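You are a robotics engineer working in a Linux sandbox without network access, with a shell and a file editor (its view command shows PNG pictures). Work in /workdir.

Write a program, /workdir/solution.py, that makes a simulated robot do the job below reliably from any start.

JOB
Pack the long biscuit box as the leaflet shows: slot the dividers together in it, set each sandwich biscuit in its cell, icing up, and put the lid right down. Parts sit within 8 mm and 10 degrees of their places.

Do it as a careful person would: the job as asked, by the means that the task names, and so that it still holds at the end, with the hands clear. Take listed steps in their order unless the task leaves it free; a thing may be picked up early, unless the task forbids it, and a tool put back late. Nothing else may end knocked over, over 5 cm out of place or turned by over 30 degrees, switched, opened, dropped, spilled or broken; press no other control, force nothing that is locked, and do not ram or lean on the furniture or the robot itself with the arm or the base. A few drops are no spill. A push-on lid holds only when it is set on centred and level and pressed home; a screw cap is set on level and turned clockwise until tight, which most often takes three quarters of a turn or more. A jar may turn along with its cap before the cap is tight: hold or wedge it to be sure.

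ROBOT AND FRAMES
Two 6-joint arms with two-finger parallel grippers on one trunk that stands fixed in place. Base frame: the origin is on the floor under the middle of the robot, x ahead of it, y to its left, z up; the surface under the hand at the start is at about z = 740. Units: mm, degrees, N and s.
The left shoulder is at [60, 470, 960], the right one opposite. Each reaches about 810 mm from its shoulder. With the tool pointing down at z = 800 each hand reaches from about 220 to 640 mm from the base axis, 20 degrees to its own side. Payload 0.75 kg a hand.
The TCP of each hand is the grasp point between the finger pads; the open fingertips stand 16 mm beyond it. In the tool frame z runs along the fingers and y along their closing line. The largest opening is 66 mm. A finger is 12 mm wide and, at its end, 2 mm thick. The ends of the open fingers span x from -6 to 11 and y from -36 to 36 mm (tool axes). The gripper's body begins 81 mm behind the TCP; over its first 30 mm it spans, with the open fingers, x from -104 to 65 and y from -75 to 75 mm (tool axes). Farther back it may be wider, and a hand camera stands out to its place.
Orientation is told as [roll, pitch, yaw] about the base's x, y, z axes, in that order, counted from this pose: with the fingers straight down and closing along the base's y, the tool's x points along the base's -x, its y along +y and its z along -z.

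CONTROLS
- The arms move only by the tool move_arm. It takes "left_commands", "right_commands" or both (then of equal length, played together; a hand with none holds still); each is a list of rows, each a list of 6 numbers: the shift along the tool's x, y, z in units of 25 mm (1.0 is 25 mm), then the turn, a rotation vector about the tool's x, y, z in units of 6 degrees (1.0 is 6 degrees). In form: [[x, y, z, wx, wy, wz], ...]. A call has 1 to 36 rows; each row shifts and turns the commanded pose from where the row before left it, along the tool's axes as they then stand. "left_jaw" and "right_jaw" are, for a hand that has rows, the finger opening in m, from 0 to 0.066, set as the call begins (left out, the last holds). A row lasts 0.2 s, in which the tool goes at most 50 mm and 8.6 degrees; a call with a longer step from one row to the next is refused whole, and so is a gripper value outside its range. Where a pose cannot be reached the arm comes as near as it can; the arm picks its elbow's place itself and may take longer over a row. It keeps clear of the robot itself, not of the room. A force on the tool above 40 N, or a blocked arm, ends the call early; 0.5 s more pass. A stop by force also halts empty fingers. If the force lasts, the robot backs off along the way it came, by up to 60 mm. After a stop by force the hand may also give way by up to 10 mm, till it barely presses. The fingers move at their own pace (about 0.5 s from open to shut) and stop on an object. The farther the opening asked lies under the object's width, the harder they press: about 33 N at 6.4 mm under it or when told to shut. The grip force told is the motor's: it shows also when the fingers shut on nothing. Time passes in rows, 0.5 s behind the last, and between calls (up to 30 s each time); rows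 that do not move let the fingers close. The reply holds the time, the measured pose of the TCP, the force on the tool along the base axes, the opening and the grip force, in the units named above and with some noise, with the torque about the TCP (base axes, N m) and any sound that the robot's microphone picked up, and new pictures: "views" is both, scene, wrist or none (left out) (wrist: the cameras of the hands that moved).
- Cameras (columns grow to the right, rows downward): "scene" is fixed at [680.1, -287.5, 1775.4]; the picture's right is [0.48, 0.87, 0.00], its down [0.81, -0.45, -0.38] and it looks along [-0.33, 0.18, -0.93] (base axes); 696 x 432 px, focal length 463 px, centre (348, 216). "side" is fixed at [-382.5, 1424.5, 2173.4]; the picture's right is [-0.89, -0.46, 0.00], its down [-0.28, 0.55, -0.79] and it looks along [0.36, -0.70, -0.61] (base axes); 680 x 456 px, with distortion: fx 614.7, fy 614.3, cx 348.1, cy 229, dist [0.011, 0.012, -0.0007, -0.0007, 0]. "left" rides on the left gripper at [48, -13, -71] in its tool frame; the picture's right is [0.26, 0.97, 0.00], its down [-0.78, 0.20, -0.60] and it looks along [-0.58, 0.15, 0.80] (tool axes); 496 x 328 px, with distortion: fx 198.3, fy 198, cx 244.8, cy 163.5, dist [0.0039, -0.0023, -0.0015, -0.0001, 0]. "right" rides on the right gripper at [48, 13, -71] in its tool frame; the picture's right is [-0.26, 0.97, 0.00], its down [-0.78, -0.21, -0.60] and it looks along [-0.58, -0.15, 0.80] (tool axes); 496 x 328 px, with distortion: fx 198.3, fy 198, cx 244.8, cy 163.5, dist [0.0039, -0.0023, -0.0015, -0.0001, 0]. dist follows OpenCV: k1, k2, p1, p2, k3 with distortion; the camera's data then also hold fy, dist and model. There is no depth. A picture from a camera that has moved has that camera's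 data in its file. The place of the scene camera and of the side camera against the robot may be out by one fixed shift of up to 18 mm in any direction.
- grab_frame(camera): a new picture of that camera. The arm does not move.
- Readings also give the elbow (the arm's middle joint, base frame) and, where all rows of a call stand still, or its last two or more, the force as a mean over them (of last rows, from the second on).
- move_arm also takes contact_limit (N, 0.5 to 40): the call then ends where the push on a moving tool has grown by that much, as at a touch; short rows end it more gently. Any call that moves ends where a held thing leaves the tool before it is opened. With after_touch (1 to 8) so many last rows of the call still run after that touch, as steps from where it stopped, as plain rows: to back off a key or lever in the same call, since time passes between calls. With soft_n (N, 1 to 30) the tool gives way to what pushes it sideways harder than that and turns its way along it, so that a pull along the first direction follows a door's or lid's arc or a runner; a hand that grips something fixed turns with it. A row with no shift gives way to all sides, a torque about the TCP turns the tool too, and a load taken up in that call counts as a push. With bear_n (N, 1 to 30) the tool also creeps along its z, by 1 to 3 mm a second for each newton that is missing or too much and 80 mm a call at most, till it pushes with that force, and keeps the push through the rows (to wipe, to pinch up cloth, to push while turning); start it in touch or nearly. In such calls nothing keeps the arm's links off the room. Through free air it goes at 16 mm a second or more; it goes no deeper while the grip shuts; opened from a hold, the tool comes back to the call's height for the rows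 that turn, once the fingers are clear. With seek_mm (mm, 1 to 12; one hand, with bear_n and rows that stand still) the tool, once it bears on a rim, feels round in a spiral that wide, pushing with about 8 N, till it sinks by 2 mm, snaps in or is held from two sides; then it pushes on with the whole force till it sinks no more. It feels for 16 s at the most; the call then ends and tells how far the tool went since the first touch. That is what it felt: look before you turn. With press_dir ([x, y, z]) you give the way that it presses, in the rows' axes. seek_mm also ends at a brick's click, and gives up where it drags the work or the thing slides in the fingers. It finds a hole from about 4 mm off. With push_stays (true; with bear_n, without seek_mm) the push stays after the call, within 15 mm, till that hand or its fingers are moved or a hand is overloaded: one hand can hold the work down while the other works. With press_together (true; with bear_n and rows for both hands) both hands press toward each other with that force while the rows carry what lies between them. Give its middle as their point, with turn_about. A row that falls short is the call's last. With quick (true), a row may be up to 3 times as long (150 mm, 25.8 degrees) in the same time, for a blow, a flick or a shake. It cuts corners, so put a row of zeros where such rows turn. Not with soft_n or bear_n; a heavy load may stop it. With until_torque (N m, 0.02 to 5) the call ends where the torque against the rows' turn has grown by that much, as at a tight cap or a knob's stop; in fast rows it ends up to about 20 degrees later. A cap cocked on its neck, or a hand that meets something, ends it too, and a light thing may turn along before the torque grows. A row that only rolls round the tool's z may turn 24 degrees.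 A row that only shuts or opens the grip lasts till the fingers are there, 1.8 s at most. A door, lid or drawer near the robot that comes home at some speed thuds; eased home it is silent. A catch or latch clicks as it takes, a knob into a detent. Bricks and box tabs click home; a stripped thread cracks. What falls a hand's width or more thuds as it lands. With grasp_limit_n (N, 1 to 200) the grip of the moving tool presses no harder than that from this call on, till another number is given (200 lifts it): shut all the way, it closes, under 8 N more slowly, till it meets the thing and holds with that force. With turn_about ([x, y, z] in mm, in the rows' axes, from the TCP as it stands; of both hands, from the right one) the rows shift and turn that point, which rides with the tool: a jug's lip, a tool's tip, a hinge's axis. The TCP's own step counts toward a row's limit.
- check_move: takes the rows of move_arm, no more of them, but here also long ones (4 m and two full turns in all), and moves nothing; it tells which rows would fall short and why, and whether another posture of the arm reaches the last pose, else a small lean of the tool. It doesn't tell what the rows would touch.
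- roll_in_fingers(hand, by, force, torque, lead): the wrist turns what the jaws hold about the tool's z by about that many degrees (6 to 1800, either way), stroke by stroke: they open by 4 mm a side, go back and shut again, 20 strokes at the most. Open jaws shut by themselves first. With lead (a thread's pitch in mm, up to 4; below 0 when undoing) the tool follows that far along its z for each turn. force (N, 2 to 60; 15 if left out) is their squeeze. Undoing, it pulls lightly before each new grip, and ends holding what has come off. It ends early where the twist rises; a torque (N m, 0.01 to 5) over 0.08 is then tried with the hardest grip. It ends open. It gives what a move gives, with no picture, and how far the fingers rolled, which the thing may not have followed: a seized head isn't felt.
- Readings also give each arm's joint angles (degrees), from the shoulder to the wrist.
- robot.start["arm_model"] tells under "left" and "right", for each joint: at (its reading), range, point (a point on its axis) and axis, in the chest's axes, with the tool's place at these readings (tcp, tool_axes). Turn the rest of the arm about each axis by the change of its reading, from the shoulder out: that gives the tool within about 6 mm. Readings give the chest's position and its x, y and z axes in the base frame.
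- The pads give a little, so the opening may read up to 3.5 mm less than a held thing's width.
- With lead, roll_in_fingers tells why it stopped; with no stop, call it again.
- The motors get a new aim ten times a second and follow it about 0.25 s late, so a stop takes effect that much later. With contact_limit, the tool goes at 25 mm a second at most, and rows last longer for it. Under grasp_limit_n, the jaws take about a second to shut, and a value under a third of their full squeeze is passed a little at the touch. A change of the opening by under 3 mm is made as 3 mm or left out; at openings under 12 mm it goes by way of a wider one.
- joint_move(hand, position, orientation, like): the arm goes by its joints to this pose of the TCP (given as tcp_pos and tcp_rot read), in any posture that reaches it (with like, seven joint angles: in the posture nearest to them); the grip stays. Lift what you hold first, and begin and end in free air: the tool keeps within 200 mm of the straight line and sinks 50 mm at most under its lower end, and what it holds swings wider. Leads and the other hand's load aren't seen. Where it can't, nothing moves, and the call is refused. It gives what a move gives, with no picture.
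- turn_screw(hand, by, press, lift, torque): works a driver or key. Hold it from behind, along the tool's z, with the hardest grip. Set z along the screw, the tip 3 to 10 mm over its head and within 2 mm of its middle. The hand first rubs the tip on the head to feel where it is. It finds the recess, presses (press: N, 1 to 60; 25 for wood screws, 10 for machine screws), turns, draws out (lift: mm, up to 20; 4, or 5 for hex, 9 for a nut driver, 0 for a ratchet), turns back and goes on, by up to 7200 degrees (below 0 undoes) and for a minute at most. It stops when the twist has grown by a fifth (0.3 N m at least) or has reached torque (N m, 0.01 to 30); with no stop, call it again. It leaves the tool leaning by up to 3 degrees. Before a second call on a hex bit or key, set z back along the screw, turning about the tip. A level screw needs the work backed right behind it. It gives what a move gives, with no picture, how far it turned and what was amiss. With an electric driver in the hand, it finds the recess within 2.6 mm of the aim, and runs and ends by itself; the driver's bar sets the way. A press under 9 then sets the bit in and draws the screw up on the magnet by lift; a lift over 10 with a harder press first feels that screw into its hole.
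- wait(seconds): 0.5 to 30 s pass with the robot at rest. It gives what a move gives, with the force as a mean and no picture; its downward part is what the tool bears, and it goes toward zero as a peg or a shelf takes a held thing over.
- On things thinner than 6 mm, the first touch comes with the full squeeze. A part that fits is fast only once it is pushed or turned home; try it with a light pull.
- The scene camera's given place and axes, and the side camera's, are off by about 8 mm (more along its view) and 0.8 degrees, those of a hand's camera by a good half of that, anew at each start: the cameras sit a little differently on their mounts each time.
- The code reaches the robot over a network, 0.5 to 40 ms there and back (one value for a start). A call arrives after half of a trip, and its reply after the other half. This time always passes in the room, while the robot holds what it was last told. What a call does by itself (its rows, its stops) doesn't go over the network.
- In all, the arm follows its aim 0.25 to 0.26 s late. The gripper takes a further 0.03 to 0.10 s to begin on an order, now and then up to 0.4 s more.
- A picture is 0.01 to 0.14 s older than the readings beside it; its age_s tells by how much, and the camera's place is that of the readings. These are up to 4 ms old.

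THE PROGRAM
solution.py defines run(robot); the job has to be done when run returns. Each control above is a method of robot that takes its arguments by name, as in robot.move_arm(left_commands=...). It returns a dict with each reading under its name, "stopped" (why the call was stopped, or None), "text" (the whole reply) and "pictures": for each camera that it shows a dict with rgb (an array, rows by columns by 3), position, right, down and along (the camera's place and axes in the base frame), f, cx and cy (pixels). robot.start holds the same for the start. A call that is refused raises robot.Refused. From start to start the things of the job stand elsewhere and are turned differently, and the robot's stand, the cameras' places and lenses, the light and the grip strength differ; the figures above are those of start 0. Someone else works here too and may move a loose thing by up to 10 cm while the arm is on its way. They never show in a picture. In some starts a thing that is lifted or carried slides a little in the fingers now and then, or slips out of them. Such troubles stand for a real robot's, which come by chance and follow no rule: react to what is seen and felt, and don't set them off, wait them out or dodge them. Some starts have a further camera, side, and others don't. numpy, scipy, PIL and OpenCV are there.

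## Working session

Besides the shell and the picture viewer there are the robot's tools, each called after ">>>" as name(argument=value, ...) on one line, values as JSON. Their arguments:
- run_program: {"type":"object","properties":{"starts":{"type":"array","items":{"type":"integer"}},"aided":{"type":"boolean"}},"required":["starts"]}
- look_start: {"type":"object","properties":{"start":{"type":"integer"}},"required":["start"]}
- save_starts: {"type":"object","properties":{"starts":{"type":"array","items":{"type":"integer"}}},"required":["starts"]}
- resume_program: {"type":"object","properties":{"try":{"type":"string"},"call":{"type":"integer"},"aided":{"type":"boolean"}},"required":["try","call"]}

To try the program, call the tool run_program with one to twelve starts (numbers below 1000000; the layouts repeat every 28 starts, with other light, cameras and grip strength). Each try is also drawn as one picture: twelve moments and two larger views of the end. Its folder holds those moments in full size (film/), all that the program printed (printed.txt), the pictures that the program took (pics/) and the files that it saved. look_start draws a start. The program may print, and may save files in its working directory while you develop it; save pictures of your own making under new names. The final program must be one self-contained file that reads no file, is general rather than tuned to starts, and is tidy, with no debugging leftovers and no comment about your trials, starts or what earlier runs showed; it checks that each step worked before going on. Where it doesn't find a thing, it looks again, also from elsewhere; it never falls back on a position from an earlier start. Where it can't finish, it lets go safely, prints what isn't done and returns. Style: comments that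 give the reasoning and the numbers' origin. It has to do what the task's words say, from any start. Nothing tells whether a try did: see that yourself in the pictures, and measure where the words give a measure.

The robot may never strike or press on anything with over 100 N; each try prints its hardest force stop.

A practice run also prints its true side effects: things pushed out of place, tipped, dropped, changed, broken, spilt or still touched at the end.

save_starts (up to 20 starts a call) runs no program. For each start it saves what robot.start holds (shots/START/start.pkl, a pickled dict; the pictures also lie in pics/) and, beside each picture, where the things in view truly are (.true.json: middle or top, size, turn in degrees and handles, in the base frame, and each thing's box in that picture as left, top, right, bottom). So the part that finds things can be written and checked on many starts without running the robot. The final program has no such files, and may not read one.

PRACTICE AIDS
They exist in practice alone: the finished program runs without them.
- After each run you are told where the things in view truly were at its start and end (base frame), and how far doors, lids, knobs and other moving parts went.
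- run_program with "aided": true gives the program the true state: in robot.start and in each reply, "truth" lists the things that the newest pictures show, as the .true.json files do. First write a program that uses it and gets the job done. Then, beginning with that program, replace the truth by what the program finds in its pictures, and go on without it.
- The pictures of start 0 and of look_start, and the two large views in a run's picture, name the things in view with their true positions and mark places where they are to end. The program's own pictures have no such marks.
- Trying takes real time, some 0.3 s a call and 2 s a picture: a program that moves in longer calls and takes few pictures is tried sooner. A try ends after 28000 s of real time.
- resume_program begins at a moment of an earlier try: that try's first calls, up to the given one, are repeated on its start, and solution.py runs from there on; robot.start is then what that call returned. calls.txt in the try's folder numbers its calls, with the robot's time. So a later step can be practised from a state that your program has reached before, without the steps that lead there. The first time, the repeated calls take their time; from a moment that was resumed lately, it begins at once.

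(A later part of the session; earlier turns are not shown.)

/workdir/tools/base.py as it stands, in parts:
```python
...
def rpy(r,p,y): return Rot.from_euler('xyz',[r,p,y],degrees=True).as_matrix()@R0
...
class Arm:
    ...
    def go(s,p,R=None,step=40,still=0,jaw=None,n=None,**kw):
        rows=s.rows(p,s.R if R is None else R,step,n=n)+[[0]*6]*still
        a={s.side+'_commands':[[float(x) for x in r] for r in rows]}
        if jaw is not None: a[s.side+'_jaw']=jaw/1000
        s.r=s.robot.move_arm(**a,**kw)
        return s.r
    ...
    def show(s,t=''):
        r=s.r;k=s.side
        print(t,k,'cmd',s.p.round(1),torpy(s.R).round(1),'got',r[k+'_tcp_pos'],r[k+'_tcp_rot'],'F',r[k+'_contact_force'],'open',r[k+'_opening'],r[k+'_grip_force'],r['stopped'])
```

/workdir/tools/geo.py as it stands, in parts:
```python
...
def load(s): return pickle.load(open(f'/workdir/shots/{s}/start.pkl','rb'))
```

>>> run_program(starts=[0], aided=true)

```text
start 0: the program ran to its end; ended at 35 s after 18 calls; force stops 0; side effects: none; picture: runs/004_start0/film.png
truly, at the start (base frame, mm): long biscuit box middle [369.0, -132.0, 757.0], turned -98.0 degrees; long divider middle [331.0, -439.0, 759.0], turned -90.0 degrees; short divider middle [460.0, -364.0, 759.0], turned 0.0 degrees; short divider middle [461.0, -414.0, 759.0], turned 0.0 degrees; short divider middle [461.0, -464.0, 759.0], turned 0.0 degrees; short divider middle [461.0, -514.0, 759.0], turned 0.0 degrees; heart sandwich biscuit middle [370.0, 106.0, 754.0], turned -93.0 degrees; flower sandwich biscuit middle [311.0, 242.0, 754.0], turned -93.0 degrees; round sandwich biscuit middle [505.0, 165.0, 754.0], turned -93.0 degrees; heart sandwich biscuit middle [377.0, 238.0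, 754.0], turned -93.0 degrees; flower sandwich biscuit middle [436.0, 103.0, 754.0], turned -93.0 degrees; flower sandwich biscuit middle [308.0, 176.0, 754.0], turned -93.0 degrees; heart sandwich biscuit middle [443.0, 234.0, 754.0], turned -93.0 degrees; round sandwich biscuit middle [502.0, 99.0, 754.0], turned -93.0 degrees; flower sandwich biscuit middle [374.0, 172.0, 754.0], turned -93.0 degrees; heart sandwich biscuit middle [304.0, 110.0, 754.0], turned -93.0 degrees
truly, at the end (base frame, mm): long biscuit box middle [369.0, -132.0, 757.0], turned -98.0 degrees; long divider middle [331.0, -439.0, 759.0], turned -90.0 degrees; short divider middle [460.0, -364.0, 759.0], turned 0.0 degrees; short divider middle [461.0, -414.0, 759.0], turned 0.0 degrees; short divider middle [461.0, -464.0, 759.0], turned 0.0 degrees; short divider middle [461.0, -514.0, 759.0], turned 0.0 degrees; heart sandwich biscuit middle [370.0, 106.0, 754.0], turned -93.0 degrees; flower sandwich biscuit middle [311.0, 242.0, 754.0], turned -93.0 degrees; round sandwich biscuit middle [505.0, 165.0, 754.0], turned -93.0 degrees; heart sandwich biscuit middle [377.0, 238.0, 754.0], turned -93.0 degrees; flower sandwich biscuit middle [436.0, 103.0, 754.0], turned -93.0 degrees; flower sandwich biscuit middle [308.0, 176.0, 754.0], turned -93.0 degrees; heart sandwich biscuit middle [443.0, 234.0, 754.0], turned -93.0 degrees; round sandwich biscuit middle [502.0, 99.0, 754.0], turned -93.0 degrees; flower sandwich biscuit middle [374.0, 172.0, 754.0], turned -93.0 degrees; heart sandwich biscuit middle [304.0, 110.0, 754.0], turned -93.0 degrees
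0.9] open 66.0 0.1 None
 right cmd [ 653.3 -299.8  853.8] [ -0. -42.   9.] got [649.2, -462.3, 835.9] [2.1, -40.6, 7.4] F [8.7, -0.8, -2.7] open 66.0 0.1 None
 right cmd [ 653.3 -199.8  853.8] [ -0. -42.   9.] got [646.4, -362.7, 842.6] [1.3, -40.8, 8.2] F [-5.1, -0.9, -0.8] open 66.0 0.0 None
 right cmd [653.3 -99.8 853.8] [ -0. -42.   9.] got [647.2, -264.6, 847.4] [0.9, -41.2, 8.4] F [-6.5, -3.8, 1.4] open 66.0 0.0 None
 right cmd [6.533e+02 2.000e-01 8.538e+02] [ -0. -42.   9.] got [647.3, -165.6, 846.1] [0.5, -41.2, 8.7] F [-8.5, -5.9, 1.1] open 66.0 0.1 None
time: 16.1
left_tcp_pos: [299.8, 399.7, 998.1]
left_tcp_rot: [-0.6, 0.3, 0.1]
left_contact_force: [1.1, -1.6, -1.0]
left_mean force: [2.59, -1.35, 0.48]
left_moment: [0.01, -0.01, 0.05]
left_opening: 66.0
left_grip_force: 0.1
left_joint angles: [15.8, -19.3, 0.0, 121.8, 0.7, 77.6, 15.6]
left_elbow: [19.1, 482.0, 1262.9]
right_tcp_pos: [647.3, -165.6, 846.1]
right_tcp_rot: [0.5, -41.2, 8.7]
right_contact_force: [-8.5, -5.9, 1.1]
right_mean force: [-7.69, -5.13, 1.69]
right_moment: [0.03, 0.0, 0.07]
right_opening: 66.0
right_grip_force: 0.1
right_joint angles: [31.7, 48.1, 0.0, 65.5, -29.1, 30.8, 43.2]
right_elbow: [283.9, -331.9, 1116.0]
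right joints allow a turn about the tool's z of: [130.0, -220.0]
chest position: [0.0, 0.1, 959.9]
chest axes: [[1.0, 0.0, 0.0], [0.0, 1.0, 0.0], [0.0, 0.0, 1.0]]
 right cmd [ 480. -140.  900.] [0. 0. 0.] got [478.6, -304.5, 891.0] [0.2, 0.8, -0.3] F [8.1, 3.7, -1.3] open 66.0 0.1 None
 right cmd [ 560. -140.  860.] [0. 0. 0.] got [555.5, -303.4, 855.4] [0.4, 0.6, -0.2] F [-8.8, -3.2, -0.5] open 66.0 0.1 None
 right cmd [ 400. -140.  880.] [0. 0. 0.] got [400.4, -303.5, 872.6] [0.3, 0.7, -0.1] F [7.4, 3.0, -1.2] open 66.0 0.1 None
 right cmd [ 380. -440.  900.] [0. 0. 0.] got [375.3, -599.5, 890.3] [1.4, 0.5, -0.2] F [-4.2, 2.0, -0.7] open 66.0 0.1 None
 right cmd [ 340. -440.  830.] [0. 0. 0.] got [342.9, -598.7, 826.3] [1.1, -0.4, 0.1] F [1.3, 0.2, 2.0] open 66.0 0.0 None
 right cmd [ 480. -440.  830.] [0. 0. 0.] got [475.5, -599.3, 823.5] [1.5, 0.5, 0.0] F [-7.3, 1.5, 0.3] open 66.0 0.0 None
 right cmd [ 480. -440.  810.] [ 0.  0. 90.] got [479.6, -601.2, 803.3] [0.0, -1.2, 89.7] F [0.3, 0.0, 1.1] open 66.0 0.0 None
 right cmd [ 340. -440.  810.] [ 0.  0. 90.] got [340.8, -599.5, 799.9] [0.5, -1.6, 90.0] F [5.4, -2.7, -2.5] open 66.0 0.0 None
 left cmd [420. 170. 850.] [0. 0. 0.] got [418.5, 172.3, 851.4] [-0.2, 0.3, -0.1] F [-4.7, 6.1, 0.5] open 66.0 0.2 None
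```

```bash
cd /workdir; head -8 runs/004_start0/printed.txt; ls runs/004_start0 runs/004_start0/pics | head -70; cat runs/004_start0/calls.txt | cut -c1-200 | head
```

```text
 left cmd [ 300.  400. 1000.] [0. 0. 0.] got [302.0, 398.9, 999.3] [-0.6, 0.1, 0.1] F [4.4, -1.7, 1.0] open 66.0 0.1 None
 right cmd [ 708.3 -299.8  949.1] [ -0. -42.   9.] got [704.9, -299.2, 944.3] [1.1, -41.4, 8.1] F [-0.5, -0.1, 1.1] open 66.0 0.1 None
 right cmd [ 708.3 -199.8  949.1] [ -0. -42.   9.] got [705.1, -198.2, 941.6] [0.6, -41.0, 8.8] F [-13.5, -6.5, -2.3] open 66.0 0.0 None
 right cmd [708.3 -99.8 949.1] [ -0. -42.   9.] got [707.0, -163.7, 942.2] [0.8, -41.0, 8.6] F [-5.6, -3.2, 0.3] open 66.0 0.2 None
 right cmd [7.083e+02 2.000e-01 9.491e+02] [ -0. -42.   9.] got [707.2, -164.4, 943.2] [0.7, -41.0, 8.5] F [-5.7, -2.9, 0.9] open 66.0 0.1 None
 right cmd [ 653.3 -299.8  853.8] [ -0. -42.   9.] got [649.2, -462.3, 835.9] [2.1, -40.6, 7.4] F [8.7, -0.8, -2.7] open 66.0 0.1 None
 right cmd [ 653.3 -199.8  853.8] [ -0. -42.   9.] got [646.4, -362.7, 842.6] [1.3, -40.8, 8.2] F [-5.1, -0.9, -0.8] open 66.0 0.0 None
 right cmd [653.3 -99.8 853.8] [ -0. -42.   9.] got [647.2, -264.6, 847.4] [0.9, -41.2, 8.4] F [-6.5, -3.8, 1.4] open 66.0 0.0 None
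runs/004_start0:
calls.txt
film
film.png
keep.pkl
pics
printed.txt
solution.py

runs/004_start0/pics:
000_left.json
000_left.png
000_right.json
000_right.png
000_scene.json
000_scene.png
000_side.json
000_side.png
002_right.json
002_right.png
004_right.json
004_right.png
005_right.json
005_right.png
006_right.json
006_right.png
007_right.json
007_right.png
009_right.json
009_right.png
010_right.json
010_right.png
011_right.json
011_right.png
012_right.json
012_right.png
012_scene.json
012_scene.png
013_right.json
013_right.png
013_scene.json
013_scene.png
014_right.json
014_right.png
014_scene.json
014_scene.png
015_right.json
015_right.png
015_scene.json
015_scene.png
016_right.json
016_right.png
016_scene.json
016_scene.png
017_right.json
017_right.png
017_scene.json
017_scene.png
018_right.json
018_right.png
018_scene.json
018_scene.png
019_right.json
019_right.png
019_scene.json
019_scene.png
020_left.json
020_left.png
1 2.1 s move_arm
2 5.7 s move_arm
3 7.2 s move_arm
4 8.2 s move_arm
5 8.9 s move_arm
6 11.6 s move_arm
7 13.1 s move_arm
8 14.6 s move_arm
9 16.1 s move_arm
10 18.3 s move_arm
```

```bash
cd /workdir; cat > tools/mont.py <<'E'
import sys,cv2,numpy as np
# mont.py out cols scale rot files...
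out,cols,sc,rot=sys.argv[1],int(sys.argv[2]),float(sys.argv[3]),int(sys.argv[4])
ims=[]
for f in sys.argv[5:]:
    im=cv2.imread(f)
    if rot: im=im[::-1,::-1].copy()
    im=cv2.resize(im,None,fx=sc,fy=sc,interpolation=cv2.INTER_CUBIC)
    cv2.putText(im,f.split('/')[-1][:-4],(4,14),0,0.45,(0,255,255),1); ims.append(im)
H=max(i.shape[0] for i in ims);W=max(i.shape[1] for i in ims)
ims=[cv2.copyMakeBorder(i,0,H-i.shape[0],0,W-i.shape[1],0) for i in ims]
while len(ims)%cols: ims.append(ims[0]*0)
cv2.imwrite(out,np.vstack([np.hstack(ims[i:i+cols]) for i in range(0,len(ims),cols)]))
E
P=runs/004_start0/pics; python3 tools/mont.py v/a.png 2 1.5 1 $P/002_right.png $P/005_right.png $P/010_right.png $P/011_right.png
```

```text
(no output)
```

View /workdir/v/a.png

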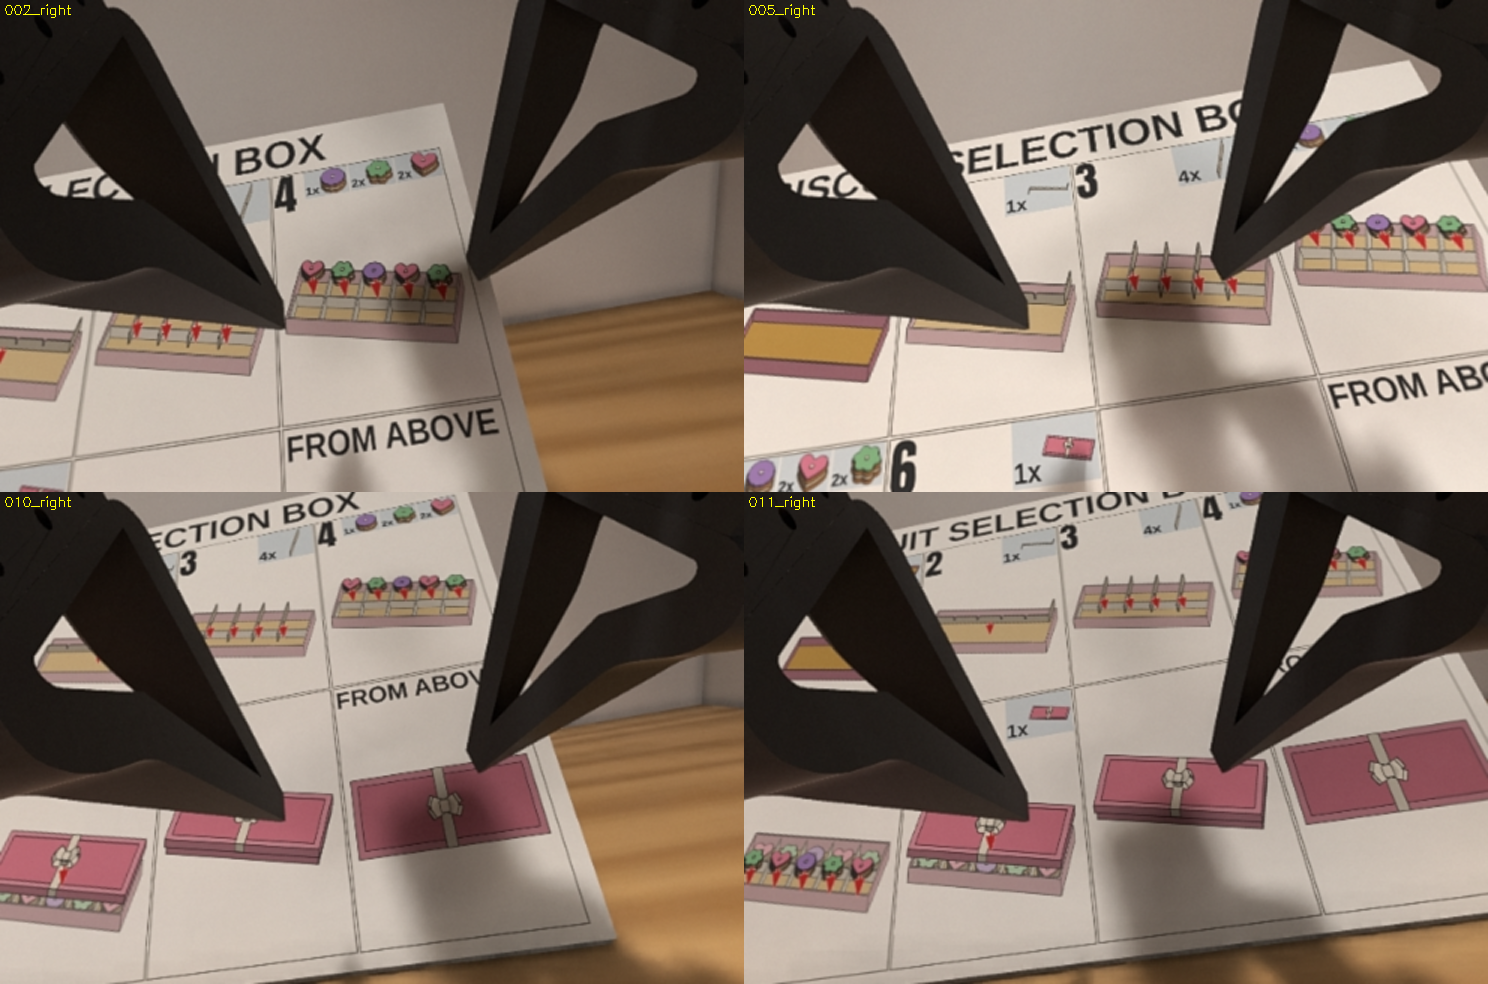

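```bash
cd /workdir; P=runs/004_start0/pics; python3 tools/mont.py v/a.png 2 1.5 1 $P/012_right.png $P/014_right.png $P/015_right.png $P/020_left.png; python3 - <<'E'
import cv2,numpy as np
P='runs/004_start0/pics/'
a=cv2.imread(P+'002_right.png')[::-1,::-1][160:240,180:320]
b=cv2.imread(P+'011_right.png')[::-1,::-1][210:290,0:140]
c=cv2.imread(P+'011_right.png')[::-1,::-1][50:130,90:230]
d=cv2.imread(P+'005_right.png')[::-1,::-1][150:230,220:360]
f=lambda x:cv2.resize(x,None,fx=5,fy=5,interpolation=cv2.INTER_CUBIC)
cv2.imwrite('v/b.png',np.vstack([np.hstack([f(a),f(b)]),np.hstack([f(c),f(d)])]))
E
```

```text
(no output)
```

View /workdir/v/a.png

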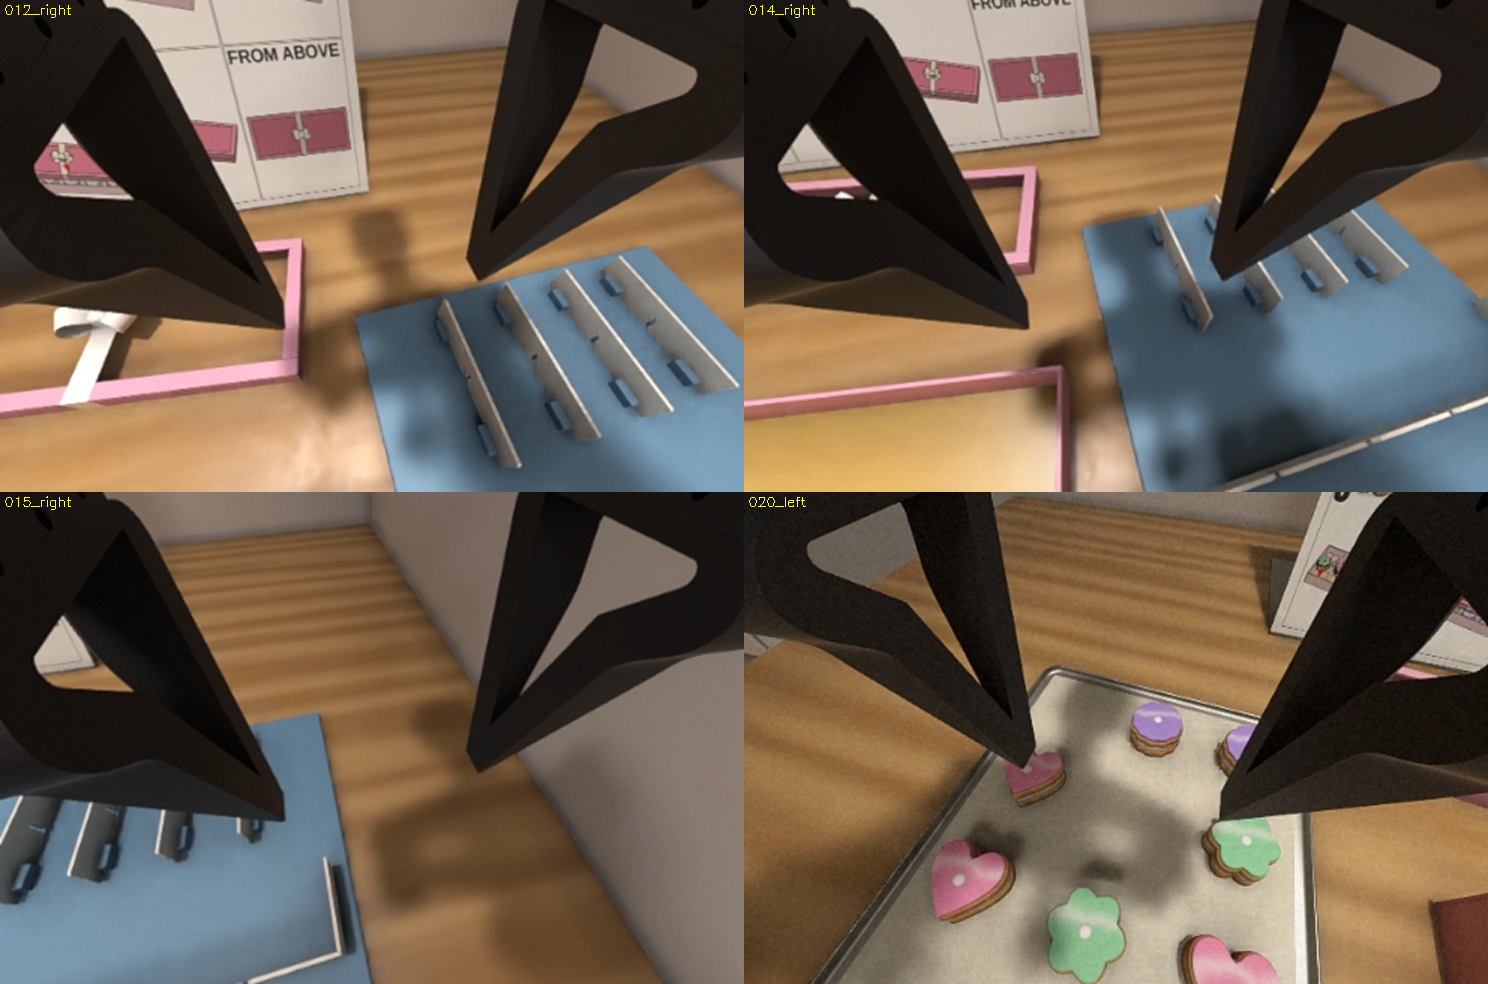

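View /workdir/v/b.png

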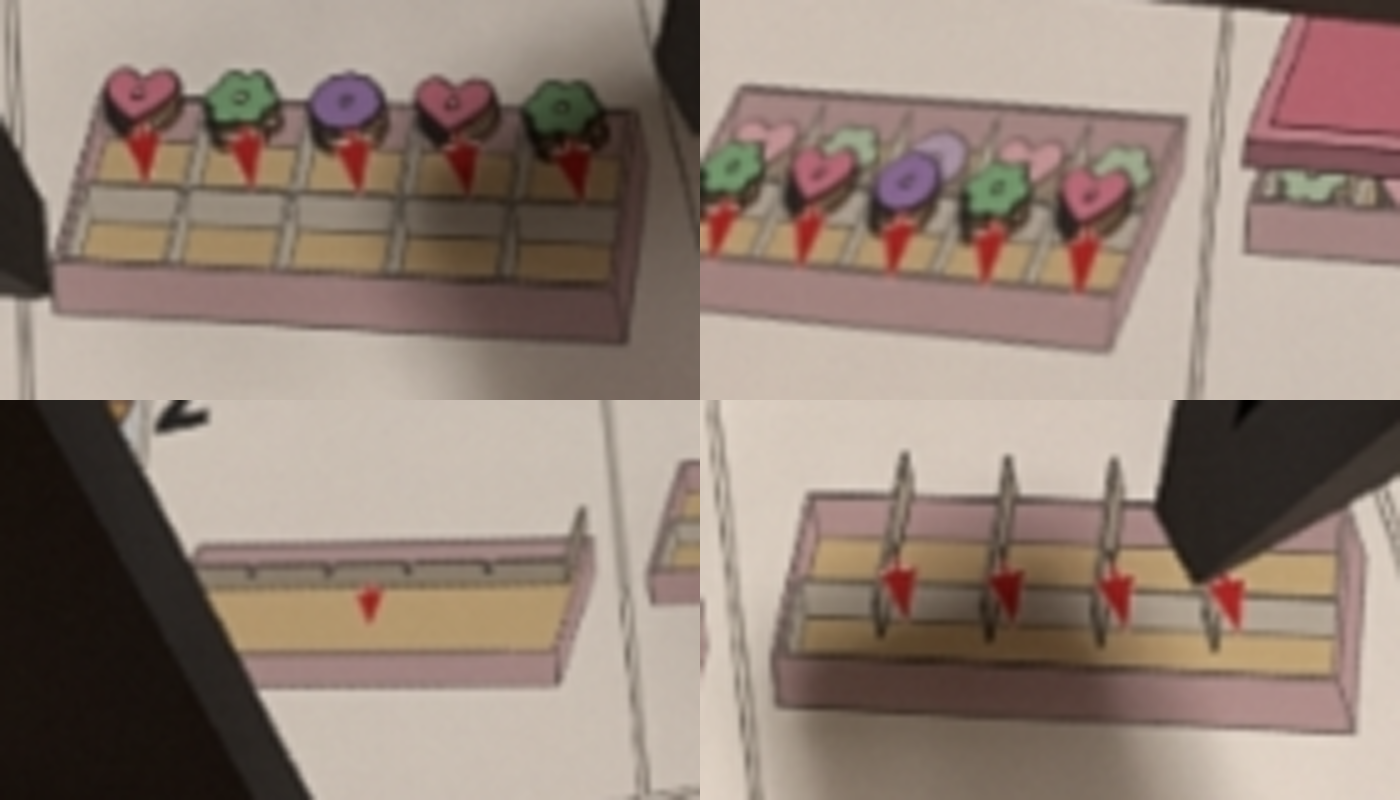

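```bash
cd /workdir; cat > tools/truth.py <<'E'
import json,numpy as np
def truth(s):
    T={}
    for c in ['scene','left','right','side']:
        try: t=json.load(open(f'/workdir/shots/{s}/pics/000_{c}.true.json'))
        except: continue
        for th in t['things']: T[(th['name'],tuple(th['centre']))]=th
    return list(T.values())
E
python3 - <<'E'
import sys; sys.path.insert(0,'tools')
from truth import *
SL=np.array([60,470]);SR=np.array([60,-470])
for s in range(28):
    T=truth(s); b=[t for t in T if t['name']=='long biscuit box'][0]
    c=np.array(b['centre'][:2]);a=np.radians(b['yaw']);u=np.array([np.cos(a),np.sin(a)]);v=np.array([-u[1],u[0]])
    sl=[int(np.linalg.norm(c+u*k-SR)) for k in(-77,0,77)]
    cr=[int(np.linalg.norm(c+u*k+v*25-SR)) for k in(-102,-51,0,51,102)]
    cl=[int(np.linalg.norm(c+u*k+v*25-SL)) for k in(-102,-51,0,51,102)]
    bl=sorted(int(np.linalg.norm(np.array(t['centre'][:2])-SL)) for t in T if 'sandwich' in t['name'])
    print(s,'slotR',sl,'cellR',cr,'cellL',cl,'bisL',bl[-4:])
E
cat > tools/e2.py <<'E'
def run(robot):
    L=Arm(robot,'left');R=Arm(robot,'right')
    L.go([300,400,1000],rpy(0,0,0))
    keep=[]
    def v(A,p,o,jaw=None):
        r=A.go(p,rpy(*o),still=3,views='wrist',jaw=jaw);A.show();keep.append(r)
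    v(R,[345,-439,850],(0,0,0))
    v(R,[335,-439,790],(0,0,0))
    v(R,[335,-370,790],(0,0,0))
    v(R,[335,-510,790],(0,0,0))
    v(R,[335,-439,800],(0,0,90))
    v(R,[460,-364,800],(0,0,90))
    v(R,[460,-414,795],(0,0,0))
    v(R,[400,-132,880],(0,0,0))
    v(R,[400,-132,830],(0,0,0))
    v(R,[370,-132,830],(0,0,0),jaw=30)
    v(R,[370,-132,830],(0,0,0),jaw=0)
    v(R,[370,-132,830],(0,0,-98),jaw=0)
    v(R,[370,-132,830],(0,0,82),jaw=0)
    v(R,[570,-135,850],(0,-20,0),jaw=66)
    v(R,[570,-135,815],(0,-20,0),jaw=66)
    v(R,[560,-135,830],(-20,0,90),jaw=66)
    v(R,[370,-400,900],(0,0,0))
    v(L,[390,175,850],(0,0,0))
    v(L,[390,175,800],(0,0,0))
    v(L,[450,110,800],(0,0,0))
    v(L,[520,165,800],(0,0,0))
    pickle.dump(keep,open('keep.pkl','wb'))
E
cat tools/base.py tools/e2.py > solution.py
```

```text
0 slotR [523, 457, 396] cellR [557, 514, 472, 432, 395] cellL [612, 651, 691, 732, 775] bisL [478, 525, 539, 577]
1 slotR [618, 573, 534] cellR [654, 622, 594, 568, 547] cellL [511, 558, 606, 655, 703] bisL [479, 525, 560, 584]
2 slotR [568, 496, 426] cellR [600, 553, 506, 460, 415] cellL [579, 611, 645, 681, 718] bisL [444, 496, 517, 550]
3 slotR [552, 494, 441] cellR [587, 548, 511, 477, 445] cellL [590, 632, 675, 719, 764] bisL [490, 533, 539, 580]
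4 slotR [620, 558, 499] cellR [655, 613, 573, 535, 499] cellL [606, 640, 676, 714, 754] bisL [508, 563, 593, 621]
5 slotR [562, 511, 466] cellR [598, 563, 531, 501, 476] cellL [688, 727, 768, 809, 852] bisL [613, 660, 671, 711]
6 slotR [529, 461, 396] cellR [562, 517, 474, 432, 392] cellL [608, 645, 683, 723, 764] bisL [447, 497, 530, 556]
7 slotR [498, 448, 407] cellR [533, 499, 468, 441, 418] cellL [616, 662, 710, 758, 806] bisL [522, 572, 588, 624]
8 slotR [574, 515, 461] cellR [609, 569, 532, 497, 464] cellL [537, 581, 626, 671, 718] bisL [457, 498, 502, 544]
9 slotR [602, 542, 486] cellR [637, 597, 558, 522, 488] cellL [669, 702, 736, 773, 811] bisL [583, 631, 644, 682]
10 slotR [548, 478, 410] cellR [581, 535, 489, 445, 403] cellL [609, 642, 677, 714, 753] bisL [472, 518, 529, 568]
11 slotR [585, 538, 500] cellR [620, 588, 559, 534, 512] cellL [684, 725, 767, 810, 854] bisL [584, 634, 667, 693]
12 slotR [513, 460, 414] cellR [549, 513, 479, 449, 423] cellL [608, 653, 699, 746, 793] bisL [511, 560, 577, 613]
13 slotR [473, 427, 390] cellR [509, 477, 448, 423, 404] cellL [628, 676, 725, 773, 822] bisL [540, 565, 575, 615]
14 slotR [633, 571, 514] cellR [668, 627, 588, 550, 515] cellL [485, 527, 570, 615, 660] bisL [407, 460, 491, 517]
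15 slotR [473, 422, 379] cellR [508, 473, 442, 414, 391] cellL [621, 668, 716, 764, 812] bisL [504, 550, 562, 600]
16 slotR [555, 497, 445] cellR [590, 552, 515, 481, 450] cellL [645, 684, 724, 765, 808] bisL [567, 608, 608, 654]
17 slotR [667, 602, 541] cellR [701, 659, 617, 577, 539] cellL [540, 574, 610, 648, 688] bisL [476, 512, 553, 574]
18 slotR [646, 584, 527] cellR [680, 640, 600, 563, 528] cellL [563, 599, 637, 677, 718] bisL [479, 533, 564, 591]
19 slotR [502, 439, 381] cellR [536, 495, 455, 417, 383] cellL [575, 619, 665, 711, 757] bisL [467, 506, 506, 550]
20 slotR [546, 493, 448] cellR [581, 545, 512, 483, 457] cellL [580, 626, 672, 719, 766] bisL [489, 538, 553, 590]
21 slotR [597, 540, 490] cellR [632, 594, 559, 525, 495] cellL [606, 645, 686, 729, 772] bisL [491, 538, 550, 589]
22 slotR [581, 516, 453] cellR [615, 572, 530, 489, 451] cellL [532, 572, 613, 656, 700] bisL [444, 497, 522, 553]
23 slotR [534, 473, 417] cellR [568, 528, 489, 453, 420] cellL [680, 715, 753, 792, 832] bisL [548, 597, 614, 649]
24 slotR [600, 550, 508] cellR [635, 602, 571, 542, 518] cellL [565, 610, 655, 701, 748] bisL [513, 566, 591, 622]
25 slotR [527, 462, 403] cellR [561, 518, 477, 439, 402] cellL [586, 626, 669, 712, 757] bisL [482, 532, 552, 586]
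26 slotR [567, 497, 429] cellR [600, 553, 508, 464, 421] cellL [645, 673, 704, 737, 772] bisL [542, 579, 582, 625]
27 slotR [535, 471, 412] cellR [569, 527, 486, 448, 412] cellL [580, 621, 663, 707, 751] bisL [490, 534, 540, 581]
```

>>> run_program(starts=[0])

```text
start 0: the program ran to its end; ended at 48 s after 22 calls; force stops 0; side effects: none; picture: runs/005_start0/film.png
truly, at the start (base frame, mm): long biscuit box middle [369.0, -132.0, 757.0], turned -98.0 degrees; long divider middle [331.0, -439.0, 759.0], turned -90.0 degrees; short divider middle [460.0, -364.0, 759.0], turned 0.0 degrees; short divider middle [461.0, -414.0, 759.0], turned 0.0 degrees; short divider middle [461.0, -464.0, 759.0], turned 0.0 degrees; short divider middle [461.0, -514.0, 759.0], turned 0.0 degrees; heart sandwich biscuit middle [370.0, 106.0, 754.0], turned -93.0 degrees; flower sandwich biscuit middle [311.0, 242.0, 754.0], turned -93.0 degrees; round sandwich biscuit middle [505.0, 165.0, 754.0], turned -93.0 degrees; heart sandwich biscuit middle [377.0, 238.0, 754.0], turned -93.0 degrees; flower sandwich biscuit middle [436.0, 103.0, 754.0], turned -93.0 degrees; flower sandwich biscuit middle [308.0, 176.0, 754.0], turned -93.0 degrees; heart sandwich biscuit middle [443.0, 234.0, 754.0], turned -93.0 degrees; round sandwich biscuit middle [502.0, 99.0, 754.0], turned -93.0 degrees; flower sandwich biscuit middle [374.0, 172.0, 754.0], turned -93.0 degrees; heart sandwich biscuit middle [304.0, 110.0, 754.0], turned -93.0 degrees
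truly, at the end (base frame, mm): long biscuit box middle [369.0, -132.0, 757.0], turned -98.0 degrees; long divider middle [335.0, -453.0, 759.0], turned -90.0 degrees; short divider middle [461.0, -363.0, 759.0], turned 0.0 degrees; short divider middle [461.0, -413.0, 759.0], turned 0.0 degrees; short divider middle [461.0, -463.0, 759.0], turned 0.0 degrees; short divider middle [461.0, -513.0, 759.0], turned 0.0 degrees; heart sandwich biscuit middle [370.0, 106.0, 754.0], turned -93.0 degrees; flower sandwich biscuit middle [311.0, 242.0, 754.0], turned -93.0 degrees; round sandwich biscuit middle [505.0, 165.0, 754.0], turned -93.0 degrees; heart sandwich biscuit middle [377.0, 238.0, 754.0], turned -93.0 degrees; flower sandwich biscuit middle [436.0, 103.0, 754.0], turned -93.0 degrees; flower sandwich biscuit middle [308.0, 176.0, 754.0], turned -93.0 degrees; heart sandwich biscuit middle [443.0, 234.0, 754.0], turned -93.0 degrees; round sandwich biscuit middle [502.0, 99.0, 754.0], turned -93.0 degrees; flower sandwich biscuit middle [374.0, 172.0, 754.0], turned -93.0 degrees; heart sandwich biscuit middle [304.0, 110.0, 754.0], turned -93.0 degrees
0.] [0. 0. 0.] got [335.8, -434.8, 791.3] [1.0, -0.5, -0.3] F [1.4, -0.2, 1.7] open 66.0 0.0 None
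 right cmd [ 335. -370.  790.] [0. 0. 0.] got [333.1, -366.2, 791.7] [0.8, 0.2, -0.2] F [-4.5, -1.9, 1.4] open 66.0 0.0 None
 right cmd [ 335. -510.  790.] [0. 0. 0.] got [332.8, -503.6, 788.3] [1.1, -0.1, -0.1] F [-0.4, 0.0, 1.4] open 66.0 0.0 None
 right cmd [ 335. -439.  800.] [ 0.  0. 90.] got [329.0, -435.4, 794.6] [1.0, -1.1, 89.2] F [-0.9, -0.1, -4.7] open 66.0 0.1 None
 right cmd [ 460. -364.  800.] [ 0.  0. 90.] got [456.9, -361.3, 798.9] [0.5, -0.9, 89.8] F [-6.5, -1.8, 1.4] open 66.0 0.0 None
 right cmd [ 460. -414.  795.] [0. 0. 0.] got [458.9, -408.1, 791.2] [0.9, 0.6, 0.2] F [3.6, -0.2, -1.1] open 66.0 0.2 None
 right cmd [ 400. -132.  880.] [0. 0. 0.] got [396.7, -132.1, 879.1] [0.1, 0.6, 0.2] F [-5.5, -5.3, -0.3] open 66.0 0.1 None
 right cmd [ 400. -132.  830.] [0. 0. 0.] got [400.7, -128.2, 833.7] [0.6, 0.1, 0.1] F [-0.9, 0.3, 2.2] open 66.0 0.1 None
 right cmd [ 370. -132.  830.] [0. 0. 0.] got [369.7, -129.7, 823.8] [-0.3, 0.7, 0.3] F [4.6, 5.2, -2.1] open 29.9 0.0 None
 right cmd [ 370. -132.  830.] [0. 0. 0.] got [368.7, -130.6, 823.9] [-0.2, 0.6, 0.0] F [5.4, 5.4, -2.6] open 0.0 25.4 None
 right cmd [ 370. -132.  830.] [  0.   0. -98.] got [368.4, -130.6, 824.2] [-0.6, -0.3, -97.9] F [3.9, 4.0, -1.3] open 0.0 25.7 None
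 right cmd [ 370. -132.  830.] [ 0.  0. 82.] got [368.3, -131.1, 824.3] [-0.7, -0.7, -127.9] F [2.2, 1.9, -1.5] open 0.0 25.5 None
 right cmd [ 570. -135.  850.] [  0. -20.   0.] got [368.1, -130.7, 824.6] [-1.1, -0.6, -128.7] F [3.4, 6.2, -2.8] open 65.8 0.1 None
 right cmd [ 570. -135.  815.] [  0. -20.   0.] got [374.2, -122.5, 799.1] [-1.3, -0.4, -129.1] F [-5.3, -4.4, 0.5] open 65.8 0.1 None
 right cmd [ 560. -135.  830.] [-20.   0.  90.] got [375.8, -121.1, 807.2] [-1.3, 1.3, -39.2] F [-1.8, -2.1, -1.7] open 65.8 0.1 None
 right cmd [ 370. -400.  900.] [0. 0. 0.] got [298.3, 97.4, 917.9] [2.2, 15.8, -107.4] F [-5.2, -12.7, -1.1] open 65.8 0.1 None
 left cmd [390. 175. 850.] [0. 0. 0.] got [388.1, 177.7, 850.9] [-0.1, 0.4, -0.1] F [-4.6, 5.1, 0.6] open 66.0 0.0 None
 left cmd [390. 175. 800.] [0. 0. 0.] got [393.0, 174.0, 805.7] [-0.6, -0.2, 0.0] F [1.4, -0.8, 2.1] open 66.0 0.2 None
 left cmd [450. 110. 800.] [0. 0. 0.] got [449.2, 112.9, 800.9] [-0.1, 0.4, 0.0] F [-6.6, 6.1, 2.1] open 66.0 0.1 None
 left cmd [520. 165. 800.] [0. 0. 0.] got [518.3, 163.7, 800.5] [-0.2, 0.5, 0.3] F [-8.6, 5.8, 1.7] open 66.0 0.0 None
```

```bash
cd /workdir; P=runs/005_start0/pics; ls $P | grep png | tr '\n' ' '; python3 tools/mont.py v/a.png 2 1.5 1 $P/002_right.png $P/003_right.png $P/006_right.png $P/008_right.png;  python3 tools/mont.py v/b.png 2 1.5 1 $P/009_right.png $P/012_right.png $P/013_right.png $P/023_left.png
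```

```text
000_left.png 000_right.png 000_scene.png 000_side.png 002_right.png 004_right.png 005_right.png 006_right.png 007_right.png 009_right.png 010_right.png 012_right.png 013_right.png 014_right.png 016_right.png 017_right.png 019_right.png 020_right.png 021_right.png 022_right.png 024_right.png 025_left.png 027_left.png 028_left.png 029_left.png [ WARN:0@0.017] global loadsave.cpp:275 findDecoder imread_('runs/005_start0/pics/003_right.png'): can't open/read file: check file path/integrity
Traceback (most recent call last):
  File "/workdir/tools/mont.py", line 7, in <module>
    if rot: im=im[::-1,::-1].copy()
               ~~^^^^^^^^^^^
TypeError: 'NoneType' object is not subscriptable
[ WARN:0@0.024] global loadsave.cpp:275 findDecoder imread_('runs/005_start0/pics/023_left.png'): can't open/read file: check file path/integrity
Traceback (most recent call last):
  File "/workdir/tools/mont.py", line 7, in <module>
    if rot: im=im[::-1,::-1].copy()
               ~~^^^^^^^^^^^
TypeError: 'NoneType' object is not subscriptable
```

View /workdir/v/a.png

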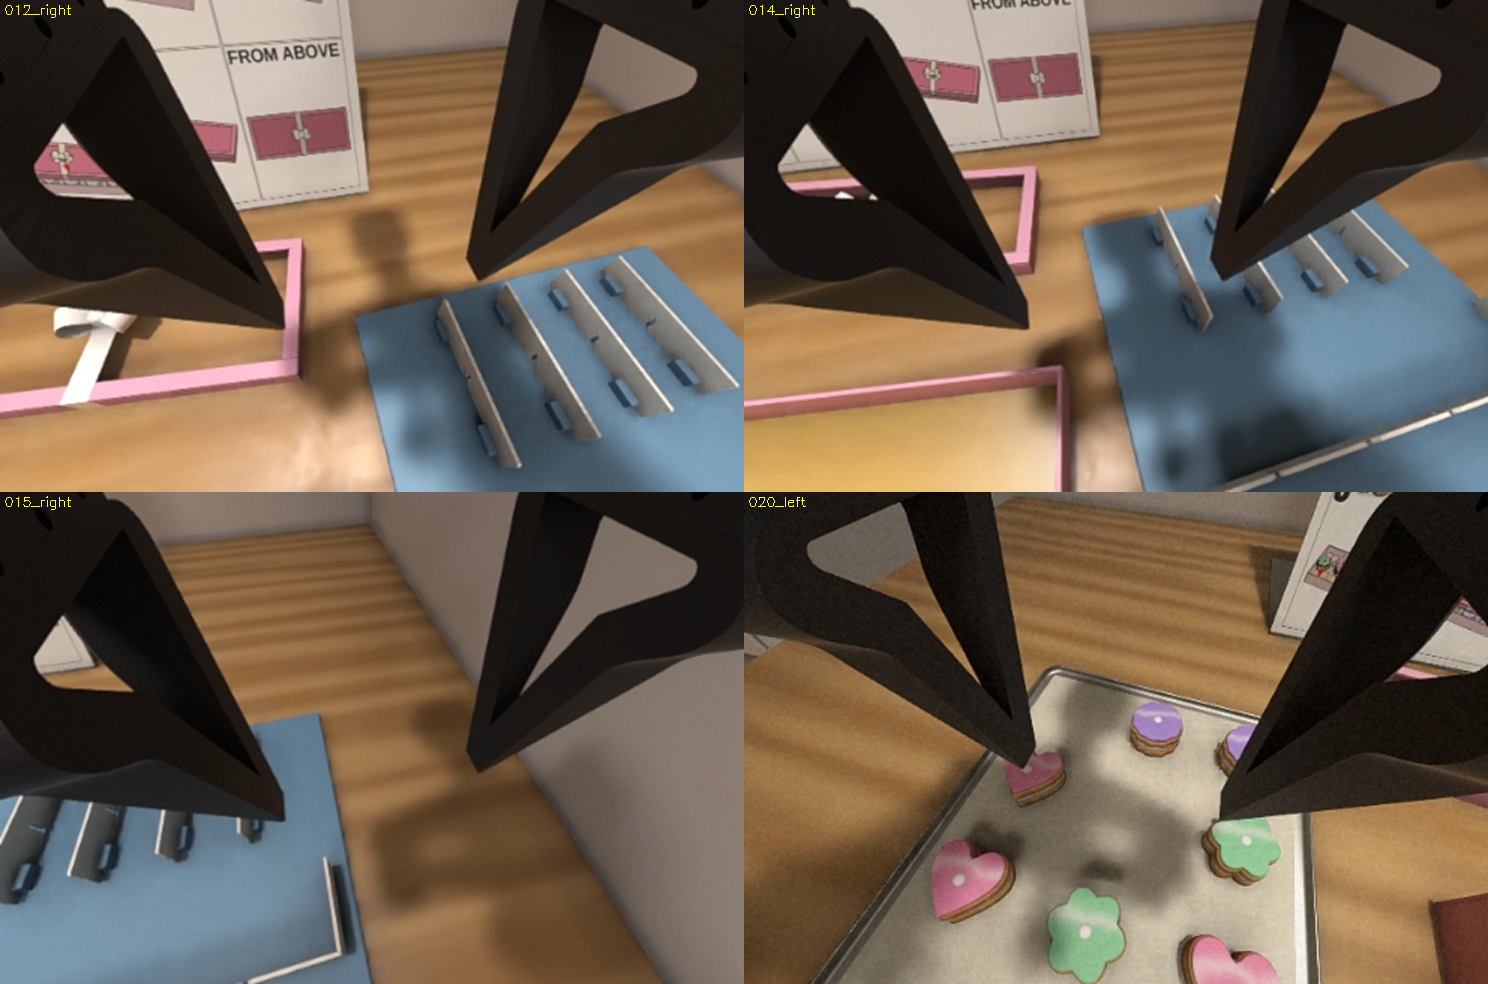

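View /workdir/v/b.png

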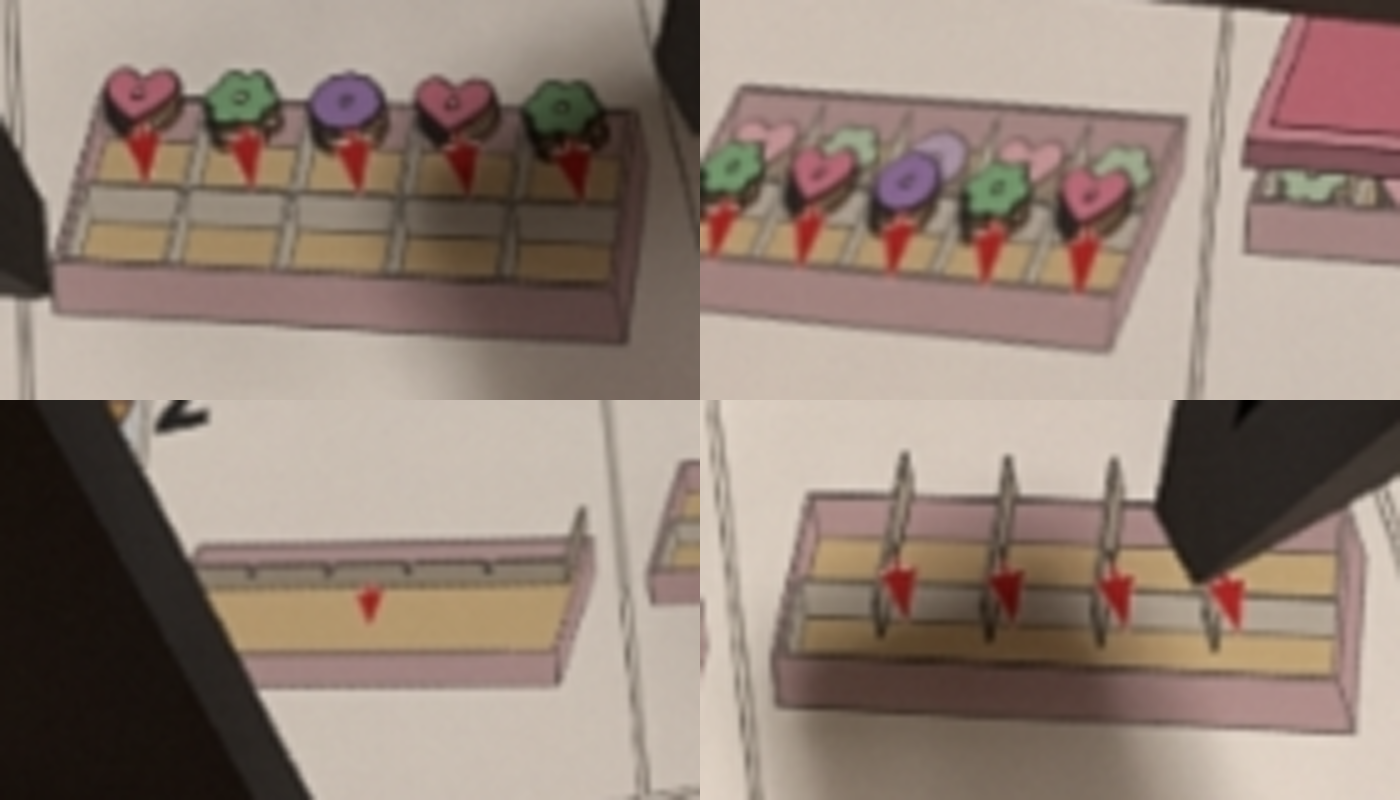

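```bash
cd /workdir; P=runs/005_start0/pics; python3 tools/mont.py v/a.png 2 1.5 1 $P/004_right.png $P/007_right.png $P/010_right.png $P/012_right.png $P/016_right.png $P/017_right.png
```

```text
(no output)
```

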